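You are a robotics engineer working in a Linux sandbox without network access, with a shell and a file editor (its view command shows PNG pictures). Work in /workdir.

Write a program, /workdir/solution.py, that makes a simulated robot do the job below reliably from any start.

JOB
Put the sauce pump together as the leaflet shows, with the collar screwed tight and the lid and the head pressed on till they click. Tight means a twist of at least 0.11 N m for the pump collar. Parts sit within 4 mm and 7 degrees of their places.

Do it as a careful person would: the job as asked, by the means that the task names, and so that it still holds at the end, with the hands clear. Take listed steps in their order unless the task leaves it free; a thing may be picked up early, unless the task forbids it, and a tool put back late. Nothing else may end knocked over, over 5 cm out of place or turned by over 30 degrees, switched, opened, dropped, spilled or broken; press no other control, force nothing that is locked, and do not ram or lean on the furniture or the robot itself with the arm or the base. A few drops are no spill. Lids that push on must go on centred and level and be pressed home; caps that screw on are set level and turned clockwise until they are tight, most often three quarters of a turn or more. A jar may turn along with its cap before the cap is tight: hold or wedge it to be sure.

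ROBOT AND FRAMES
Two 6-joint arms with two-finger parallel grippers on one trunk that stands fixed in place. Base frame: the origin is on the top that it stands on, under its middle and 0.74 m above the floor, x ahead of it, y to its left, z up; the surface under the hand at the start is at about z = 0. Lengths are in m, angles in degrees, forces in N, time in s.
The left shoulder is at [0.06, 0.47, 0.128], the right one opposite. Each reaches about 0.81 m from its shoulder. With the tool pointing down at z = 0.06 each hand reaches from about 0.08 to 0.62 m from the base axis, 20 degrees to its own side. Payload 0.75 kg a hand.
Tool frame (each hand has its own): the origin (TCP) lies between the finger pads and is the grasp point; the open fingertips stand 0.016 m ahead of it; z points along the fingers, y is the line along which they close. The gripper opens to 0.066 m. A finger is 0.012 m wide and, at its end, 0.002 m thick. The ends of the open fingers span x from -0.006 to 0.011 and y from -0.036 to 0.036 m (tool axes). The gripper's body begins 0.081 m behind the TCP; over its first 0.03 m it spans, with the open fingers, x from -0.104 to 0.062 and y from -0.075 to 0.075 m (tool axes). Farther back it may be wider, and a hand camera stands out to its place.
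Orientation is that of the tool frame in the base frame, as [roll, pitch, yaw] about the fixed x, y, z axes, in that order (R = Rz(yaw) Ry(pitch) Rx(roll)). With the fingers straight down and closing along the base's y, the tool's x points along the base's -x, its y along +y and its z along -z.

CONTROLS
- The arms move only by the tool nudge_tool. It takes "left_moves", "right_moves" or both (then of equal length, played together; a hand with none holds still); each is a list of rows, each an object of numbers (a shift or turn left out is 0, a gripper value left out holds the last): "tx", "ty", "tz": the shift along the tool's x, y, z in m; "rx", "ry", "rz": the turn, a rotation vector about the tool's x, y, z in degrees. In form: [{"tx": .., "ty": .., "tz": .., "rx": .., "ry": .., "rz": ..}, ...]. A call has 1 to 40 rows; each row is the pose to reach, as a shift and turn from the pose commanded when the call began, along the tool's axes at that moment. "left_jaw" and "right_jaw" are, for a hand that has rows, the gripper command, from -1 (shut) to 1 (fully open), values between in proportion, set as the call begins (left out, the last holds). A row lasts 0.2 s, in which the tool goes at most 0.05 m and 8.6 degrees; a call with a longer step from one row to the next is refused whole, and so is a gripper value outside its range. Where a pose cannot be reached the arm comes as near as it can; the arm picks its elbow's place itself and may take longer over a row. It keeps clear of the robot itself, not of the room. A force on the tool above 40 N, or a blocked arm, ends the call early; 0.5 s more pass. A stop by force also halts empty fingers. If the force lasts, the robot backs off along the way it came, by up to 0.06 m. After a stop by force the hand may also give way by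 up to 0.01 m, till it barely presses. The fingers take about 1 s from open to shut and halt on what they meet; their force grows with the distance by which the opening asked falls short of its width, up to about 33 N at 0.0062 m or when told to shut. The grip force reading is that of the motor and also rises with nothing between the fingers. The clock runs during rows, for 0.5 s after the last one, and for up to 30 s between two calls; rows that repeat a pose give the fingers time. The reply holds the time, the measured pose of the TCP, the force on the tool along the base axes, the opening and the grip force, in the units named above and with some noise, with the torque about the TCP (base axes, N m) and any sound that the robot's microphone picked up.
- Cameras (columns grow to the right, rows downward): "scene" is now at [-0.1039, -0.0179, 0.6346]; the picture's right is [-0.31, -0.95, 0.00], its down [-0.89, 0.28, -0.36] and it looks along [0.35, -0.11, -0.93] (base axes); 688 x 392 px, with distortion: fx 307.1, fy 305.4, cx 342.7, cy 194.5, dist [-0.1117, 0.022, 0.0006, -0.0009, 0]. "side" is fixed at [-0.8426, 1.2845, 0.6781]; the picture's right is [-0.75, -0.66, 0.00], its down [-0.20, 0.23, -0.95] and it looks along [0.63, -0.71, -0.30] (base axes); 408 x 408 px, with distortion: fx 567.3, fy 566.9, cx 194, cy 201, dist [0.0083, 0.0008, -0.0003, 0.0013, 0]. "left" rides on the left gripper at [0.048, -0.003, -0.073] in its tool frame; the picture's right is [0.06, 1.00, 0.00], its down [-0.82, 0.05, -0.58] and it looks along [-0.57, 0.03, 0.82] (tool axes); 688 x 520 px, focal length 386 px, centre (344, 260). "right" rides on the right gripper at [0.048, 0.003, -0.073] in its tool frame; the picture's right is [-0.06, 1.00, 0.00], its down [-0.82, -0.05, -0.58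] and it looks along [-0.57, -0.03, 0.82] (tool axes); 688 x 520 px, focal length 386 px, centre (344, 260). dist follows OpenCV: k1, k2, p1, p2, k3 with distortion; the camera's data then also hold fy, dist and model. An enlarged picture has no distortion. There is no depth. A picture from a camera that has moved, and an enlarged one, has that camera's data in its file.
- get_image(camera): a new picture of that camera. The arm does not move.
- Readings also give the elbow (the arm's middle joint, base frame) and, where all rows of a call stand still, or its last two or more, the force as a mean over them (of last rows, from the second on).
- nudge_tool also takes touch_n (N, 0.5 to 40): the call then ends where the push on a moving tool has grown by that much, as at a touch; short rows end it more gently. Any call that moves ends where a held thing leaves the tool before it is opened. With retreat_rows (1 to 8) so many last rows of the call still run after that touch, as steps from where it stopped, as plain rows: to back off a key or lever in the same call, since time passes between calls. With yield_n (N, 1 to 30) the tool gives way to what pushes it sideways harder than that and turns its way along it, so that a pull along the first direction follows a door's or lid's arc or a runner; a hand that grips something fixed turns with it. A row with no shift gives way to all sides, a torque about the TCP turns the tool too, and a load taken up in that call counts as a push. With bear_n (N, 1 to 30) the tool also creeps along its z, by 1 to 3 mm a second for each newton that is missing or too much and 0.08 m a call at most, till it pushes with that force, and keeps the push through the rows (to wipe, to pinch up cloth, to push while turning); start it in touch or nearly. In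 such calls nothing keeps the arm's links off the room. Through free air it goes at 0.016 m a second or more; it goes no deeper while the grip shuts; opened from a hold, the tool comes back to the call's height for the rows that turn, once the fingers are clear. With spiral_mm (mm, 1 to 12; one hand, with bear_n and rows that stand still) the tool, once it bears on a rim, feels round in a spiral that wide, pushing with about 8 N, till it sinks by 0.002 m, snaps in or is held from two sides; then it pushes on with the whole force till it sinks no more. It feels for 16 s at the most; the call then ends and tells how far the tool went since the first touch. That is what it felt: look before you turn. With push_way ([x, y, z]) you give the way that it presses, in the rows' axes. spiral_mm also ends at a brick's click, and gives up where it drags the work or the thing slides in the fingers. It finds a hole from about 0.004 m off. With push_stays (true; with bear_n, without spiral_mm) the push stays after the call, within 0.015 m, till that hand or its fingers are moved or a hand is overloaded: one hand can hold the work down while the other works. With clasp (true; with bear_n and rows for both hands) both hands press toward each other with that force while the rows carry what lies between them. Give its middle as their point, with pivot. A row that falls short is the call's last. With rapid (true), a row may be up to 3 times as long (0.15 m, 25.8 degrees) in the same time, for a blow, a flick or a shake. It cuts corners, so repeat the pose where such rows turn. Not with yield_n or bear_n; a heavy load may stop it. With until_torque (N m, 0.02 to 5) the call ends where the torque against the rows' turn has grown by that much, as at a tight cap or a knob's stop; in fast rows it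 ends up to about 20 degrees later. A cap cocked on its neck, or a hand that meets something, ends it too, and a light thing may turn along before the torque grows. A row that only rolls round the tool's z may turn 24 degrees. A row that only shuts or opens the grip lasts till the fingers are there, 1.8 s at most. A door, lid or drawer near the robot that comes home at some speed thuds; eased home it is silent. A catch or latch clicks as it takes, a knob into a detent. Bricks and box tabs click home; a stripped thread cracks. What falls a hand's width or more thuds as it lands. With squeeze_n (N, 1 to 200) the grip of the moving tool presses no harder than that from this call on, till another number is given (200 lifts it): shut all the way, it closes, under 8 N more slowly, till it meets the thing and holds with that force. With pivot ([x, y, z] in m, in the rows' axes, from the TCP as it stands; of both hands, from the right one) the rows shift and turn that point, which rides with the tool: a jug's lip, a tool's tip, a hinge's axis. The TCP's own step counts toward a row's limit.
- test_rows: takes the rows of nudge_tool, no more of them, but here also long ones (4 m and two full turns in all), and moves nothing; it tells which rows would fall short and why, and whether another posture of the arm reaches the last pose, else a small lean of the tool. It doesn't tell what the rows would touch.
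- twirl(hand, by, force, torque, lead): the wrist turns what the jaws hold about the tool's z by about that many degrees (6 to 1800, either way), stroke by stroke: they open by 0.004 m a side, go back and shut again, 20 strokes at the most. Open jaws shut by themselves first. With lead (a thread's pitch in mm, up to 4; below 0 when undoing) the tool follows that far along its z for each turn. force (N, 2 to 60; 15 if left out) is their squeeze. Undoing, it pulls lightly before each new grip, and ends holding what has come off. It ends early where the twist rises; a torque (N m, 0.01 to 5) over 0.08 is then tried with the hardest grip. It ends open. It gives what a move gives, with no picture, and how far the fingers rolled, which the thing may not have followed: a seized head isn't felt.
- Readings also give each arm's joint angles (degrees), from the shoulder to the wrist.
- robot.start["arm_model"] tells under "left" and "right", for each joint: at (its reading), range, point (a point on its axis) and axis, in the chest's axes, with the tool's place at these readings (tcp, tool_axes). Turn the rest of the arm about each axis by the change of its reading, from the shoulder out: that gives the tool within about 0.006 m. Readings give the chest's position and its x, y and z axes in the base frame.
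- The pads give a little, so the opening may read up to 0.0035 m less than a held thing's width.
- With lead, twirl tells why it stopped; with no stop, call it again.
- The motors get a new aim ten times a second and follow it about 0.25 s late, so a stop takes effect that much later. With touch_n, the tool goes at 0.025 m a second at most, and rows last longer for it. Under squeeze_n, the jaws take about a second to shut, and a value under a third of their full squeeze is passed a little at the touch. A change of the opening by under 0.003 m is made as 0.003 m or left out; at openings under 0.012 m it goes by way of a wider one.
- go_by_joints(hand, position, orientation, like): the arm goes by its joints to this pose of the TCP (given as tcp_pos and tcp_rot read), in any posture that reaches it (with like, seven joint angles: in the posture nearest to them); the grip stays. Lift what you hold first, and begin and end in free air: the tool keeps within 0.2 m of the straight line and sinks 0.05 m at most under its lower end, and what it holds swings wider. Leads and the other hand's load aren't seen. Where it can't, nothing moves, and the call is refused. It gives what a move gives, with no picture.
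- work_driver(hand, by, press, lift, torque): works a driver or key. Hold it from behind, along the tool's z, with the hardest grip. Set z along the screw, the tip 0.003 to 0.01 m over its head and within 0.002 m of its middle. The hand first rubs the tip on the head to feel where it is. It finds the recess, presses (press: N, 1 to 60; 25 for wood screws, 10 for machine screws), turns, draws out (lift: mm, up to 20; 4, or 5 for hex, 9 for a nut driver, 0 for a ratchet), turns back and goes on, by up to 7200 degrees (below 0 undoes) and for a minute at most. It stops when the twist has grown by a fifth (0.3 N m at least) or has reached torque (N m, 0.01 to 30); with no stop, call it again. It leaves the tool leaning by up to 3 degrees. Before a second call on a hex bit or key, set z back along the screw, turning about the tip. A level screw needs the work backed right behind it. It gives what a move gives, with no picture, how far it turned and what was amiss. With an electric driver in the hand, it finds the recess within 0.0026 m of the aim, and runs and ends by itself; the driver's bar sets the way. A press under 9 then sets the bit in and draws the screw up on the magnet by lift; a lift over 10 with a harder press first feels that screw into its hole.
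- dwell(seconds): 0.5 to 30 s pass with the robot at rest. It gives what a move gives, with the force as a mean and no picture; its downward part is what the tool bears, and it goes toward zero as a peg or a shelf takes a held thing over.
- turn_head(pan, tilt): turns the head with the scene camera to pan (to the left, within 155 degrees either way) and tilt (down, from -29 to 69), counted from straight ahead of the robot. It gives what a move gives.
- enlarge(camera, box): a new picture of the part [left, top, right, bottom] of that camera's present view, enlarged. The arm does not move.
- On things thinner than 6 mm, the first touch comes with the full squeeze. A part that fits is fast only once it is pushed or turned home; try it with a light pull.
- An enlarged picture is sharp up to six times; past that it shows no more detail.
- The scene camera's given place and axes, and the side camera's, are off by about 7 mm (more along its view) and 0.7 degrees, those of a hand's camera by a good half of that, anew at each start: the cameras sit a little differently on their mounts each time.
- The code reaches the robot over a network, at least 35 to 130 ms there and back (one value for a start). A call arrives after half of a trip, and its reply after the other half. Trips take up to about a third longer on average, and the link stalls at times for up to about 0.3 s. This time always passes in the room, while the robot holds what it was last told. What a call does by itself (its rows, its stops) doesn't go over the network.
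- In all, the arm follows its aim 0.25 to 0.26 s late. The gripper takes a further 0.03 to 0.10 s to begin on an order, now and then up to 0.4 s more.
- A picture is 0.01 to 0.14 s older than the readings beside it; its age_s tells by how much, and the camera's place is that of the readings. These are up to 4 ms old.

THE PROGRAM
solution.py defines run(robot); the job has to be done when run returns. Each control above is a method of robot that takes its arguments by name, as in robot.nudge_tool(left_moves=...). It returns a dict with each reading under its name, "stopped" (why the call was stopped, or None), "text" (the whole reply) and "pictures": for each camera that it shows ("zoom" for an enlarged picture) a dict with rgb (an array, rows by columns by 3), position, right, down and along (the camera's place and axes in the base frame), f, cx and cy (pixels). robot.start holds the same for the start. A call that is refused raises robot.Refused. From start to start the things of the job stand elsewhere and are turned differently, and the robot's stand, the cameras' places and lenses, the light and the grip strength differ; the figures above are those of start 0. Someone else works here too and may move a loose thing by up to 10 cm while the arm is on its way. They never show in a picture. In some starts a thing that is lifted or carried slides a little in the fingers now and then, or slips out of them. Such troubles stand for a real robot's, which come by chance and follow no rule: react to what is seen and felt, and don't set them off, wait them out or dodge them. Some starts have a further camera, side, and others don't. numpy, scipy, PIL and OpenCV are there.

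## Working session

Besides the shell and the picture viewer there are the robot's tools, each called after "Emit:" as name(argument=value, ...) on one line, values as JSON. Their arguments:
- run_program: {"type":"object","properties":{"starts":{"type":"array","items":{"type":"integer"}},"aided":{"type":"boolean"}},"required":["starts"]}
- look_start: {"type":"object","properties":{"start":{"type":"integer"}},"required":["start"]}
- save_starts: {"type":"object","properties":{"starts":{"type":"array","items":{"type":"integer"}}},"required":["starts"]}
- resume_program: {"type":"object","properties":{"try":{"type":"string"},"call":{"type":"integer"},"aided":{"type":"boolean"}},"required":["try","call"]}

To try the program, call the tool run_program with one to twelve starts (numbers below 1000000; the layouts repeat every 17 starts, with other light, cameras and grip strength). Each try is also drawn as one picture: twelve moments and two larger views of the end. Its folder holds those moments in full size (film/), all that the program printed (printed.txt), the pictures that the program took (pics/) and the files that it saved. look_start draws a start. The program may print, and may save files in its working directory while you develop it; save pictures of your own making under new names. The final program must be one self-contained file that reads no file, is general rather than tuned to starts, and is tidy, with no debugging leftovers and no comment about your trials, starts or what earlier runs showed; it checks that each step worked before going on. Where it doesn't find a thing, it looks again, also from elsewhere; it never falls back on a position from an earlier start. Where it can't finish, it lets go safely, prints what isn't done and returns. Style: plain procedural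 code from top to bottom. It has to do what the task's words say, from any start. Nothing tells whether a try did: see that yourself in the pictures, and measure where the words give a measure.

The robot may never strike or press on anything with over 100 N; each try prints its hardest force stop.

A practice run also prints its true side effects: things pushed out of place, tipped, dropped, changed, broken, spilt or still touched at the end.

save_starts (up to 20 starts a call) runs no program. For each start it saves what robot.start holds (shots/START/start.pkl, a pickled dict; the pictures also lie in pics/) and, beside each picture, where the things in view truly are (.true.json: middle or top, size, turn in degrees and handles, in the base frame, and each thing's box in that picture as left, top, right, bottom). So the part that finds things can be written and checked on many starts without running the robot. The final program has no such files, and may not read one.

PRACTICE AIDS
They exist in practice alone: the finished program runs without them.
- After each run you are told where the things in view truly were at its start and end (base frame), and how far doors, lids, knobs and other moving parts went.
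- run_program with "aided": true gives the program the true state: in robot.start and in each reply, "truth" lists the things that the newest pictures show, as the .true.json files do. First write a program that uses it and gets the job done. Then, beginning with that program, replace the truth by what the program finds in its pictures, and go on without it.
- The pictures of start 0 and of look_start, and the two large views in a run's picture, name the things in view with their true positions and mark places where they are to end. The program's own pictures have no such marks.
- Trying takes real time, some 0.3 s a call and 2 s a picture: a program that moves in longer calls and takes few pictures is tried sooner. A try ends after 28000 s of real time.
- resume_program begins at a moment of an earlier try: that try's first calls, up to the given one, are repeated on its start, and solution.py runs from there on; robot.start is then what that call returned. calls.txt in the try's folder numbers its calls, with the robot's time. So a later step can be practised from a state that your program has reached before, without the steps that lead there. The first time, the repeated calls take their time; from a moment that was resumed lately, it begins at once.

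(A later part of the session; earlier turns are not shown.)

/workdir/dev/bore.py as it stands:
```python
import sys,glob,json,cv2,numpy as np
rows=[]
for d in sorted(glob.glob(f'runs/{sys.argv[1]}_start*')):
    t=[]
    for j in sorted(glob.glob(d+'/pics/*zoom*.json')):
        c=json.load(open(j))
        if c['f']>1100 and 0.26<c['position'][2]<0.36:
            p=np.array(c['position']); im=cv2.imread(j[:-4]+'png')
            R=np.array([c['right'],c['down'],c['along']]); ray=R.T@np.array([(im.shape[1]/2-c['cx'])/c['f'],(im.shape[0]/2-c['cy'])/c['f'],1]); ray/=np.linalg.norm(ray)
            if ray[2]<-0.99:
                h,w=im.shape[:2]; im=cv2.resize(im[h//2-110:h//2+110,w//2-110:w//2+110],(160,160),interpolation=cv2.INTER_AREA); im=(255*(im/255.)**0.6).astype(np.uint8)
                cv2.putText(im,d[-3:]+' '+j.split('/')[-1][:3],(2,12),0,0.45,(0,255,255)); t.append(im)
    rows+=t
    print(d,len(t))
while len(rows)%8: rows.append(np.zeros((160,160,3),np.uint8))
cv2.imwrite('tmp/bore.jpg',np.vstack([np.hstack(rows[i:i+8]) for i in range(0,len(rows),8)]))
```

Emit:
run_program(starts=[680,682,683,684,685,687,688,689,691,692,694,695])

```text
start 680: the program ran to its end; ended at 859 s after 563 calls; force stops 0; side effects: none; picture: runs/041_start680/film.png
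truly, at the start (base frame, m): sauce pot middle [0.213, -0.044, 0.059], turned -116.0 degrees; pump barrel middle [0.28, -0.217, 0.073], turned -38.0 degrees; pump spring middle [0.083, -0.262, 0.01], turned -89.0 degrees; pump plunger middle [0.19, -0.27, 0.058], turned -90.0 degrees; pot lid middle [0.354, 0.262, 0.025], turned 166.0 degrees; pump collar middle [0.214, 0.135, 0.026], turned -112.0 degrees; pump head middle [0.081, 0.163, 0.016], turned -26.0 degrees; sauce pump leaflet middle [0.503, -0.043, 0.133], turned -89.0 degrees; sauce pump cap board middle [0.255, 0.17, 0.009], turned -90.0 degrees; sauce pump works board middle [0.24, -0.23, 0.017], turned -90.0 degrees
truly, at the end (base frame, m): sauce pot middle [0.213, -0.044, 0.059], turned -116.0 degrees; pump barrel middle [0.213, -0.044, 0.094], turned -9.0 degrees; pump spring middle [0.214, -0.045, 0.089], turned -83.0 degrees; pump plunger middle [0.213, -0.044, 0.176], turned 58.0 degrees; pot lid middle [0.213, -0.044, 0.124], turned -16.0 degrees; pump collar middle [0.213, -0.044, 0.148], turned -123.0 degrees; pump head middle [0.19, -0.034, 0.227], turned -115.0 degrees; sauce pump works board middle [0.24, -0.23, 0.017], turned -90.0 degrees; sauce pump cap board middle [0.255, 0.17, 0.009], turned -90.0 degrees; label feeder middle [0.226, 0.64, 0.038], turned -90.0 degrees; sauce pump leaflet middle [0.503, -0.043, 0.133], turned -89.0 degrees
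The sauce pump is put together.

start 682: the program ran to its end; ended at 844 s after 542 calls; force stops 0; side effects: none; picture: runs/041_start682/film.png
truly, at the start (base frame, m): sauce pot middle [0.183, -0.05, 0.059], turned -68.0 degrees; pump barrel middle [0.209, -0.176, 0.073], turned 159.0 degrees; valve ball middle [0.342, -0.293, 0.015], turned 113.0 degrees; pump spring middle [0.213, -0.348, 0.01], turned -178.0 degrees; pump plunger middle [0.19, -0.27, 0.058], turned -90.0 degrees; pot lid middle [0.298, 0.118, 0.028], turned 106.0 degrees; pump collar middle [0.163, 0.265, 0.023], turned 131.0 degrees; pump head middle [0.087, 0.176, 0.013], turned -131.0 degrees; sauce pump leaflet middle [0.502, -0.021, 0.133], turned -91.0 degrees; sauce pump cap board middle [0.255, 0.17, 0.009], turned -90.0 degrees; sauce pump works board middle [0.24, -0.23, 0.017], turned -90.0 degrees
truly, at the end (base frame, m): sauce pot middle [0.183, -0.05, 0.059], turned -68.0 degrees; pump barrel middle [0.184, -0.05, 0.094], turned 180.0 degrees; valve ball middle [0.184, -0.049, 0.041], turned 140.0 degrees; pump spring middle [0.184, -0.051, 0.089], turned 23.0 degrees; pump plunger middle [0.184, -0.05, 0.176], turned 59.0 degrees; pot lid middle [0.183, -0.05, 0.124], turned -150.0 degrees; pump collar middle [0.183, -0.05, 0.148], turned -103.0 degrees; pump head middle [0.161, -0.059, 0.227], turned -69.0 degrees; sauce pump works board middle [0.24, -0.23, 0.017], turned -90.0 degrees; sauce pump cap board middle [0.255, 0.17, 0.009], turned -90.0 degrees; label feeder middle [0.226, 0.64, 0.038], turned -90.0 degrees
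Setback: the collar is not where it was
The sauce pump is put together.

start 683: the program ran to its end; ended at 831 s after 527 calls; force stops 0; side effects: none; picture: runs/041_start683/film.png
truly, at the start (base frame, m): sauce pot middle [0.202, -0.04, 0.059], turned -59.0 degrees; pump barrel middle [0.323, -0.07, 0.016], turned 179.0 degrees; valve ball middle [0.258, -0.201, 0.015], turned 40.0 degrees; pump spring middle [0.081, -0.273, 0.01], turned -90.0 degrees; pump plunger middle [0.19, -0.27, 0.058], turned -90.0 degrees; pot lid middle [0.321, 0.186, 0.028], turned -84.0 degrees; pump collar middle [0.22, 0.189, 0.026], turned -95.0 degrees; pump head middle [0.146, 0.326, 0.016], turned 78.0 degrees; sauce pump leaflet middle [0.501, 0.032, 0.133], turned -93.0 degrees; sauce pump works board middle [0.24, -0.23, 0.017], turned -90.0 degrees; sauce pump cap board middle [0.255, 0.17, 0.009], turned -90.0 degrees
truly, at the end (base frame, m): sauce pot middle [0.202, -0.04, 0.059], turned -59.0 degrees; pump barrel middle [0.202, -0.04, 0.094], turned -120.0 degrees; valve ball middle [0.202, -0.04, 0.041], turned 63.0 degrees; pump spring middle [0.202, -0.04, 0.089], turned 96.0 degrees; pump plunger middle [0.202, -0.04, 0.176], turned 59.0 degrees; pot lid middle [0.202, -0.04, 0.124], turned 109.0 degrees; pump collar middle [0.202, -0.04, 0.148], turned -54.0 degrees; pump head middle [0.181, -0.052, 0.228], turned -61.0 degrees; sauce pump works board middle [0.24, -0.231, 0.017], turned -90.0 degrees; sauce pump cap board middle [0.255, 0.17, 0.009], turned -90.0 degrees; label feeder middle [0.226, 0.64, 0.038], turned -90.0 degrees
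The sauce pump is put together.

start 684: the program ran to its end; ended at 776 s after 508 calls; force stops 0; side effects: none; picture: runs/041_start684/film.png
truly, at the start (base frame, m): sauce pot middle [0.262, -0.002, 0.059], turned 104.0 degrees; pump barrel middle [0.275, -0.115, 0.032], turned 25.0 degrees; valve ball middle [0.172, -0.319, 0.015], turned 6.0 degrees; pump spring middle [0.369, -0.119, 0.01], turned 153.0 degrees; pump plunger middle [0.203, -0.303, 0.058], turned -85.0 degrees; pot lid middle [0.315, 0.17, 0.028], turned -90.0 degrees; pump collar middle [0.117, 0.206, 0.023], turned 130.0 degrees; pump head middle [0.185, 0.128, 0.024], turned -90.0 degrees; sauce pump works board middle [0.249, -0.258, 0.017], turned -85.0 degrees; label feeder middle [0.226, 0.64, 0.038], turned -90.0 degrees; sauce pump leaflet middle [0.501, -0.107, 0.133], turned -92.0 degrees; sauce pump cap board middle [0.255, 0.17, 0.009], turned -90.0 degrees
truly, at the end (base frame, m): sauce pot middle [0.262, -0.002, 0.059], turned 104.0 degrees; pump barrel middle [0.263, -0.003, 0.094], turned 45.0 degrees; pump plunger middle [0.263, -0.003, 0.176], turned 153.0 degrees; pot lid middle [0.262, -0.002, 0.124], turned -105.0 degrees; pump collar middle [0.262, -0.002, 0.148], turned 167.0 degrees; pump head middle [0.287, 0.003, 0.228], turned 103.0 degrees; sauce pump works board middle [0.25, -0.258, 0.017], turned -85.0 degrees; sauce pump cap board middle [0.255, 0.17, 0.009], turned -90.0 degrees; label feeder middle [0.226, 0.64, 0.038], turned -90.0 degrees; sauce pump leaflet middle [0.501, -0.107, 0.133], turned -92.0 degrees
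The sauce pump is put together.

start 685: the program ran to its end; ended at 753 s after 507 calls; force stops 0; side effects: none; picture: runs/041_start685/film.png
truly, at the start (base frame, m): sauce pot middle [0.236, -0.03, 0.059], turned 33.0 degrees; pump barrel middle [0.374, -0.257, 0.073], turned -113.0 degrees; valve ball middle [0.23, -0.23, 0.015], turned -23.0 degrees; pump spring middle [0.2, -0.177, 0.046], turned 49.0 degrees; pump plunger middle [0.24, -0.27, 0.058], turned -90.0 degrees; pot lid middle [0.378, 0.196, 0.028], turned -175.0 degrees; pump collar middle [0.206, 0.21, 0.026], turned -117.0 degrees; pump head middle [0.236, 0.128, 0.024], turned -90.0 degrees; sauce pump cap board middle [0.305, 0.17, 0.009], turned -90.0 degrees; sauce pump works board middle [0.29, -0.23, 0.017], turned -90.0 degrees; sauce pump leaflet middle [0.547, -0.164, 0.133], turned -83.0 degrees
truly, at the end (base frame, m): sauce pot middle [0.236, -0.03, 0.059], turned 33.0 degrees; pump barrel middle [0.235, -0.03, 0.094], turned -70.0 degrees; pump spring middle [0.235, -0.03, 0.089], turned -174.0 degrees; pump plunger middle [0.235, -0.03, 0.176], turned 72.0 degrees; pot lid middle [0.236, -0.03, 0.124], turned 15.0 degrees; pump collar middle [0.236, -0.03, 0.148], turned -108.0 degrees; pump head middle [0.248, -0.052, 0.226], turned 32.0 degrees; sauce pump works board middle [0.29, -0.23, 0.017], turned -90.0 degrees; sauce pump cap board middle [0.304, 0.17, 0.009], turned -90.0 degrees; label feeder middle [0.276, 0.64, 0.038], turned -90.0 degrees; sauce pump leaflet middle [0.547, -0.164, 0.133], turned -83.0 degrees
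The sauce pump is put together.

start 687: the program ran to its end; ended at 841 s after 534 calls; force stops 0; side effects: none; picture: runs/041_start687/film.png
truly, at the start (base frame, m): sauce pot middle [0.157, -0.035, 0.059], turned -39.0 degrees; pump barrel middle [0.246, -0.385, 0.016], turned 2.0 degrees; valve ball middle [0.157, -0.22, 0.015], turned -104.0 degrees; pump spring middle [-0.014, -0.137, 0.01], turned -107.0 degrees; pump plunger middle [0.09, -0.27, 0.058], turned -90.0 degrees; pot lid middle [0.197, 0.249, 0.028], turned 92.0 degrees; pump collar middle [0.037, 0.249, 0.023], turned -170.0 degrees; pump head middle [0.083, 0.119, 0.024], turned -164.0 degrees; label feeder middle [0.126, 0.64, 0.038], turned -90.0 degrees; sauce pump works board middle [0.14, -0.23, 0.017], turned -90.0 degrees
truly, at the end (base frame, m): sauce pot middle [0.157, -0.036, 0.059], turned -39.0 degrees; pump barrel middle [0.157, -0.036, 0.094], turned 173.0 degrees; pump spring middle [0.157, -0.035, 0.089], turned 100.0 degrees; pump plunger middle [0.157, -0.036, 0.176], turned 45.0 degrees; pot lid middle [0.157, -0.036, 0.124], turned 76.0 degrees; pump collar middle [0.157, -0.036, 0.148], turned -35.0 degrees; pump head middle [0.142, -0.055, 0.228], turned -40.0 degrees; sauce pump works board middle [0.14, -0.23, 0.017], turned -90.0 degrees; sauce pump cap board middle [0.155, 0.17, 0.009], turned -90.0 degrees; label feeder middle [0.126, 0.64, 0.038], turned -90.0 degrees; sauce pump leaflet middle [0.401, -0.036, 0.133], turned -90.0 degrees
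The sauce pump is put together.

start 688: the program ran to its end; ended at 909 s after 581 calls; force stops 0; side effects: none; picture: runs/041_start688/film.png
truly, at the start (base frame, m): sauce pot middle [0.166, -0.043, 0.059], turned -171.0 degrees; pump barrel middle [0.318, -0.284, 0.073], turned -44.0 degrees; valve ball middle [0.233, -0.163, 0.015], turned 172.0 degrees; pump spring middle [0.295, -0.104, 0.01], turned -174.0 degrees; pump plunger middle [0.173, -0.26, 0.058], turned -94.0 degrees; pot lid middle [0.285, 0.228, 0.028], turned 10.0 degrees; pump collar middle [0.153, 0.258, 0.023], turned -44.0 degrees; pump head middle [0.128, 0.162, 0.024], turned -69.0 degrees; sauce pump leaflet middle [0.503, -0.015, 0.133], turned -89.0 degrees; sauce pump cap board middle [0.251, 0.156, 0.009], turned -95.0 degrees; sauce pump works board middle [0.226, -0.223, 0.017], turned -94.0 degrees
truly, at the end (base frame, m): sauce pot middle [0.166, -0.044, 0.059], turned -172.0 degrees; pump barrel middle [0.166, -0.043, 0.094], turned -3.0 degrees; valve ball middle [0.167, -0.042, 0.041], turned 170.0 degrees; pump spring middle [0.166, -0.043, 0.089], turned 53.0 degrees; pump plunger middle [0.167, -0.043, 0.176], turned 54.0 degrees; pot lid middle [0.166, -0.044, 0.124], turned -132.0 degrees; pump collar middle [0.166, -0.044, 0.148], turned -169.0 degrees; pump head middle [0.164, -0.019, 0.228], turned -173.0 degrees; sauce pump works board middle [0.226, -0.223, 0.017], turned -94.0 degrees; sauce pump cap board middle [0.251, 0.156, 0.009], turned -95.0 degrees; label feeder middle [0.226, 0.64, 0.038], turned -90.0 degrees
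Setback: the head does not sit in its place
Setback: the head does not sit in its place
The sauce pump is put together.

start 689: the program ran to its end; ended at 788 s after 522 calls; force stops 0; side effects: none; picture: runs/041_start689/film.png
truly, at the start (base frame, m): sauce pot middle [0.184, -0.05, 0.059], turned 75.0 degrees; pump barrel middle [0.371, -0.384, 0.016], turned 20.0 degrees; valve ball middle [0.09, -0.221, 0.007], turned 25.0 degrees; pump spring middle [0.152, -0.174, 0.046], turned -57.0 degrees; pump plunger middle [0.19, -0.27, 0.058], turned -90.0 degrees; pot lid middle [0.315, 0.17, 0.028], turned -90.0 degrees; pump collar middle [0.137, 0.207, 0.026], turned -62.0 degrees; pump head middle [0.126, 0.116, 0.024], turned -79.0 degrees; sauce pump leaflet middle [0.497, -0.049, 0.133], turned -90.0 degrees; sauce pump cap board middle [0.255, 0.17, 0.009], turned -90.0 degrees; sauce pump works board middle [0.24, -0.23, 0.017], turned -90.0 degrees
truly, at the end (base frame, m): sauce pot middle [0.184, -0.05, 0.059], turned 75.0 degrees; pump barrel middle [0.184, -0.049, 0.094], turned -118.0 degrees; pump plunger middle [0.184, -0.05, 0.176], turned 48.0 degrees; pot lid middle [0.184, -0.05, 0.124], turned -16.0 degrees; pump collar middle [0.184, -0.05, 0.148], turned -44.0 degrees; pump head middle [0.208, -0.056, 0.226], turned 75.0 degrees; sauce pump works board middle [0.239, -0.23, 0.017], turned -90.0 degrees; sauce pump cap board middle [0.255, 0.17, 0.009], turned -90.0 degrees; label feeder middle [0.226, 0.64, 0.038], turned -90.0 degrees; sauce pump leaflet middle [0.497, -0.049, 0.133], turned -90.0 degrees
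The sauce pump is put together.

start 691: the program ran to its end; ended at 849 s after 544 calls; force stops 0; side effects: none; picture: runs/041_start691/film.png
truly, at the start (base frame, m): sauce pot middle [0.259, -0.029, 0.059], turned 170.0 degrees; pump barrel middle [0.325, -0.204, 0.073], turned 106.0 degrees; valve ball middle [0.123, -0.2, 0.015], turned 38.0 degrees; pump spring middle [0.182, -0.114, 0.01], turned 26.0 degrees; pump plunger middle [0.194, -0.273, 0.058], turned -79.0 degrees; pot lid middle [0.303, 0.246, 0.028], turned 110.0 degrees; pump collar middle [0.173, 0.246, 0.026], turned 86.0 degrees; pump head middle [0.06, 0.155, 0.016], turned -8.0 degrees; sauce pump leaflet middle [0.503, 0.005, 0.133], turned -89.0 degrees; sauce pump cap board middle [0.255, 0.17, 0.009], turned -90.0 degrees; sauce pump works board middle [0.236, -0.224, 0.017], turned -79.0 degrees
truly, at the end (base frame, m): sauce pot middle [0.259, -0.029, 0.059], turned 170.0 degrees; pump barrel middle [0.259, -0.029, 0.094], turned 121.0 degrees; valve ball middle [0.259, -0.028, 0.041], turned 94.0 degrees; pump spring middle [0.26, -0.029, 0.089], turned -35.0 degrees; pump plunger middle [0.259, -0.029, 0.176], turned 143.0 degrees; pot lid middle [0.259, -0.029, 0.124], turned -54.0 degrees; pump collar middle [0.259, -0.029, 0.148], turned 125.0 degrees; pump head middle [0.264, -0.005, 0.228], turned 169.0 degrees; sauce pump works board middle [0.235, -0.224, 0.017], turned -80.0 degrees; sauce pump cap board middle [0.255, 0.17, 0.009], turned -90.0 degrees; label feeder middle [0.226, 0.64, 0.038], turned -90.0 degrees
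The sauce pump is put together.

start 692: the program ran to its end; ended at 765 s after 511 calls; force stops 0; side effects: none; picture: runs/041_start692/film.png
truly, at the start (base frame, m): sauce pot middle [0.181, -0.034, 0.059], turned -16.0 degrees; pump barrel middle [0.329, -0.16, 0.073], turned -22.0 degrees; valve ball middle [0.168, -0.207, 0.015], turned -169.0 degrees; pump spring middle [0.276, -0.175, 0.046], turned 58.0 degrees; pump plunger middle [0.185, -0.27, 0.058], turned -93.0 degrees; pot lid middle [0.323, 0.141, 0.028], turned 8.0 degrees; pump collar middle [0.27, 0.264, 0.023], turned -128.0 degrees; pump head middle [0.185, 0.128, 0.024], turned -90.0 degrees; sauce pump leaflet middle [0.495, -0.03, 0.133], turned -90.0 degrees; sauce pump cap board middle [0.255, 0.17, 0.009], turned -90.0 degrees; sauce pump works board middle [0.237, -0.233, 0.017], turned -93.0 degrees
truly, at the end (base frame, m): sauce pot middle [0.181, -0.034, 0.059], turned -16.0 degrees; pump barrel middle [0.181, -0.034, 0.094], turned 7.0 degrees; valve ball middle [0.182, -0.033, 0.041], turned -178.0 degrees; pump spring middle [0.18, -0.033, 0.089], turned -52.0 degrees; pump plunger middle [0.181, -0.034, 0.176], turned 55.0 degrees; pot lid middle [0.181, -0.034, 0.124], turned -24.0 degrees; pump collar middle [0.181, -0.034, 0.148], turned 75.0 degrees; pump head middle [0.174, -0.058, 0.227], turned -16.0 degrees; sauce pump works board middle [0.237, -0.234, 0.017], turned -93.0 degrees; sauce pump cap board middle [0.254, 0.172, 0.009], turned -91.0 degrees; label feeder middle [0.226, 0.64, 0.038], turned -90.0 degrees; sauce pump leaflet middle [0.495, -0.03, 0.133], turned -90.0 degrees
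The sauce pump is put together.

start 694: the program ran to its end; ended at 805 s after 517 calls; force stops 0; side effects: none; picture: runs/041_start694/film.png
truly, at the start (base frame, m): sauce pot middle [0.181, -0.052, 0.059], turned -4.0 degrees; pump barrel middle [0.137, -0.206, 0.073], turned 117.0 degrees; valve ball middle [0.005, -0.272, 0.007], turned -119.0 degrees; pump spring middle [0.373, -0.353, 0.01], turned -175.0 degrees; pump plunger middle [0.19, -0.27, 0.058], turned -90.0 degrees; pot lid middle [0.305, 0.195, 0.028], turned 16.0 degrees; pump collar middle [0.189, 0.211, 0.026], turned -87.0 degrees; pump head middle [0.098, 0.221, 0.018], turned -98.0 degrees; label feeder middle [0.226, 0.64, 0.038], turned -90.0 degrees; sauce pump works board middle [0.24, -0.23, 0.017], turned -90.0 degrees; sauce pump cap board middle [0.251, 0.172, 0.009], turned -87.0 degrees; sauce pump leaflet middle [0.495, -0.03, 0.133], turned -90.0 degrees
truly, at the end (base frame, m): sauce pot middle [0.181, -0.052, 0.059], turned -3.0 degrees; pump barrel middle [0.181, -0.052, 0.094], turned 58.0 degrees; valve ball middle [0.181, -0.051, 0.041], turned -157.0 degrees; pump spring middle [0.182, -0.052, 0.089], turned 16.0 degrees; pump plunger middle [0.181, -0.052, 0.176], turned 60.0 degrees; pot lid middle [0.181, -0.052, 0.124], turned -148.0 degrees; pump collar middle [0.181, -0.052, 0.148], turned 100.0 degrees; pump head middle [0.18, -0.077, 0.227], turned -3.0 degrees; sauce pump works board middle [0.24, -0.23, 0.017], turned -90.0 degrees; sauce pump cap board middle [0.251, 0.172, 0.009], turned -87.0 degrees; label feeder middle [0.226, 0.64, 0.038], turned -90.0 degrees; sauce pump leaflet middle [0.495, -0.03, 0.133],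 turned -90.0 degrees
The sauce pump is put together.

start 695: the program ran to its end; ended at 804 s after 532 calls; force stops 0; side effects: none; picture: runs/041_start695/film.png
truly, at the start (base frame, m): sauce pot middle [0.196, -0.034, 0.059], turned 153.0 degrees; pump barrel middle [0.292, -0.168, 0.073], turned -86.0 degrees; valve ball middle [0.205, -0.198, 0.015], turned -95.0 degrees; pump spring middle [0.231, -0.259, 0.046], turned -149.0 degrees; pump plunger middle [0.177, -0.273, 0.058], turned -95.0 degrees; pot lid middle [0.315, 0.17, 0.028], turned -90.0 degrees; pump collar middle [0.121, 0.248, 0.022], turned 133.0 degrees; pump head middle [0.069, 0.135, 0.016], turned -146.0 degrees; sauce pump cap board middle [0.255, 0.17, 0.009], turned -90.0 degrees; sauce pump leaflet middle [0.5, -0.081, 0.133], turned -92.0 degrees; sauce pump works board middle [0.231, -0.237, 0.017], turned -95.0 degrees
truly, at the end (base frame, m): sauce pot middle [0.196, -0.034, 0.059], turned 153.0 degrees; pump barrel middle [0.196, -0.034, 0.094], turned -72.0 degrees; valve ball middle [0.196, -0.034, 0.041], turned -37.0 degrees; pump spring middle [0.196, -0.034, 0.089], turned -144.0 degrees; pump plunger middle [0.196, -0.034, 0.176], turned 53.0 degrees; pot lid middle [0.196, -0.034, 0.124], turned 120.0 degrees; pump collar middle [0.196, -0.034, 0.148], turned -158.0 degrees; pump head middle [0.208, -0.012, 0.227], turned 150.0 degrees; sauce pump works board middle [0.231, -0.238, 0.017], turned -95.0 degrees; sauce pump cap board middle [0.255, 0.17, 0.009], turned -90.0 degrees; label feeder middle [0.226, 0.64, 0.038], turned -90.0 degrees; sauce pump leaflet middle [0.5, -0.081, 0.133], turned -92.0 degrees
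The sauce pump is put together.
```

```bash
cd /workdir && python3 dev/bore.py 041 | tr '\n' ' '; cat dev/hand.py; tail -95 runs/041_start688/calls.txt | awk '{printf "%s:%s:%s ", $1,$2,substr($4,1,2)}'; ls runs/041_start688/pics/*.png | tail -42 | xargs -n1 basename | tr '\n' ' '
```

```text
runs/041_start680 2 runs/041_start682 2 runs/041_start683 2 runs/041_start684 2 runs/041_start685 2 runs/041_start687 2 runs/041_start688 2 runs/041_start689 2 runs/041_start691 2 runs/041_start692 2 runs/041_start694 2 runs/041_start695 2 import cv2,numpy as np,glob,json,sys
d=f'/workdir/runs/{sys.argv[1]}/pics/'; a,b=int(sys.argv[2]),int(sys.argv[3]); W=int(sys.argv[4]) if len(sys.argv)>4 else 4
t=[]
for j in sorted(glob.glob(d+'*zoom.json')):
    n=int(j.split('/')[-1][:3]); c=json.load(open(j))
    if a<=n<=b and c['position'][2]<0.55:
        im=cv2.imread(j[:-4]+'png'); im=cv2.resize(im,(1720//W,1300//W),interpolation=cv2.INTER_AREA); im=(255*(im/255.)**0.7).astype(np.uint8); cv2.putText(im,str(n),(4,14),0,0.5,(0,255,255)); t.append(im)
print(len(t)); t=t[:W*W]
while len(t)%W: t.append(0*t[0])
cv2.imwrite('/workdir/tmp/cat.jpg',np.vstack([np.hstack(t[i:i+W]) for i in range(0,len(t),W)]))
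487:741.3:en 488:746.3:nu 489:747.7:nu 490:747.8:en 491:747.9:en 492:748.0:en 493:752.9:nu 494:754.2:nu 495:755.6:nu 496:757.0:nu 497:758.4:nu 498:759.8:nu 499:761.2:nu 500:762.6:nu 501:764.2:nu 502:766.2:nu 503:768.2:nu 504:768.3:en 505:768.4:en 506:768.5:en 507:773.7:dw 508:777.8:nu 509:782.8:nu 510:782.8:en 511:783.0:en 512:783.0:en 513:783.1:en 514:783.2:en 515:783.3:en 516:783.4:en 517:783.5:en 518:783.6:en 519:788.2:nu 520:791.9:nu 521:792.0:en 522:792.1:en 523:792.2:en 524:799.3:nu 525:803.2:nu 526:807.9:nu 527:808.0:en 528:810.4:nu 529:811.8:nu 530:813.1:nu 531:814.5:nu 532:816.5:nu 533:816.6:en 534:819.7:nu 535:821.1:nu 536:822.5:nu 537:824.1:nu 538:825.3:nu 539:827.3:nu 540:831.6:nu 541:834.0:nu 542:834.1:en 543:834.2:en 544:834.3:en 545:839.7:dw 546:843.9:nu 547:847.3:nu 548:847.4:en 549:847.5:en 550:847.6:en 551:847.6:en 552:847.7:en 553:847.8:en 554:847.9:en 555:848.0:en 556:848.1:en 557:852.7:nu 558:856.8:nu 559:856.9:en 560:857.0:en 561:857.1:en 562:864.4:nu 563:868.9:nu 564:874.8:nu 565:874.8:en 566:877.2:nu 567:878.6:nu 568:880.6:nu 569:880.7:en 570:883.7:nu 571:885.1:nu 572:886.7:nu 573:887.9:nu 574:889.8:nu 575:894.1:nu 576:897.5:nu 577:897.6:en 578:897.7:en 579:897.8:en 580:905.0:nu 581:908.7:nu 535_zoom.png 536_zoom.png 539_zoom.png 540_zoom.png 541_zoom.png 554_zoom.png 555_zoom.png 556_zoom.png 560_zoom.png 561_zoom.png 562_zoom.png 563_zoom.png 564_zoom.png 565_zoom.png 566_zoom.png 567_zoom.png 568_zoom.png 571_zoom.png 572_zoom.png 573_zoom.png 578_zoom.png 584_zoom.png 593_zoom.png 594_zoom.png 595_zoom.png 600_zoom.png 601_zoom.png 602_zoom.png 603_zoom.png 604_zoom.png 605_zoom.png 606_zoom.png 607_zoom.png 608_zoom.png 611_zoom.png 612_zoom.png 613_zoom.png 617_zoom.png 621_zoom.png 630_zoom.png 631_zoom.png 632_zoom.png 
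```

View /workdir/tmp/bore.jpg

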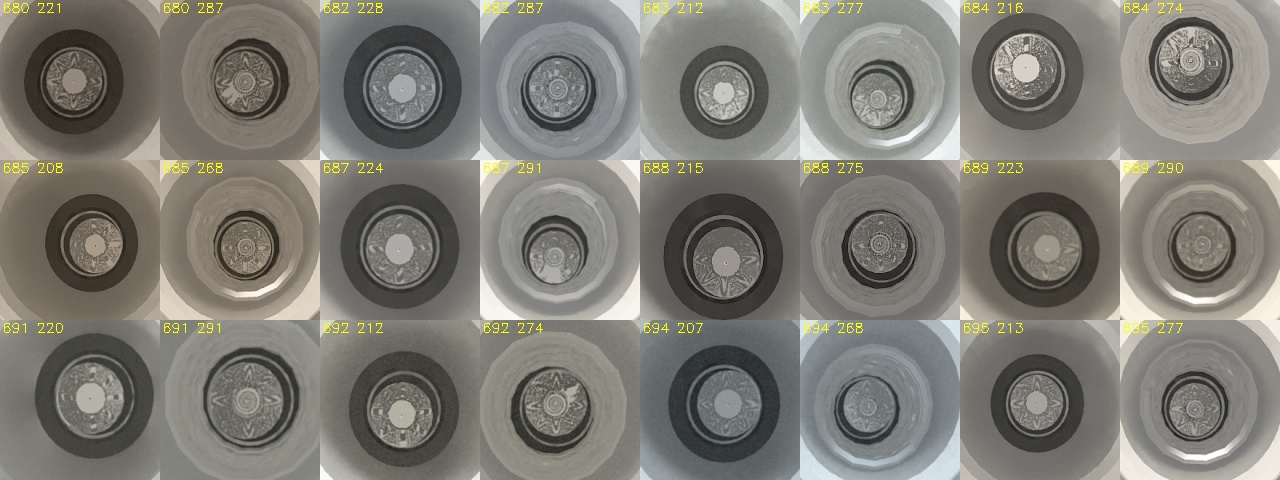

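```bash
cd /workdir && python3 dev/hand.py 041_start688 539 632 4
```

```text
16
```

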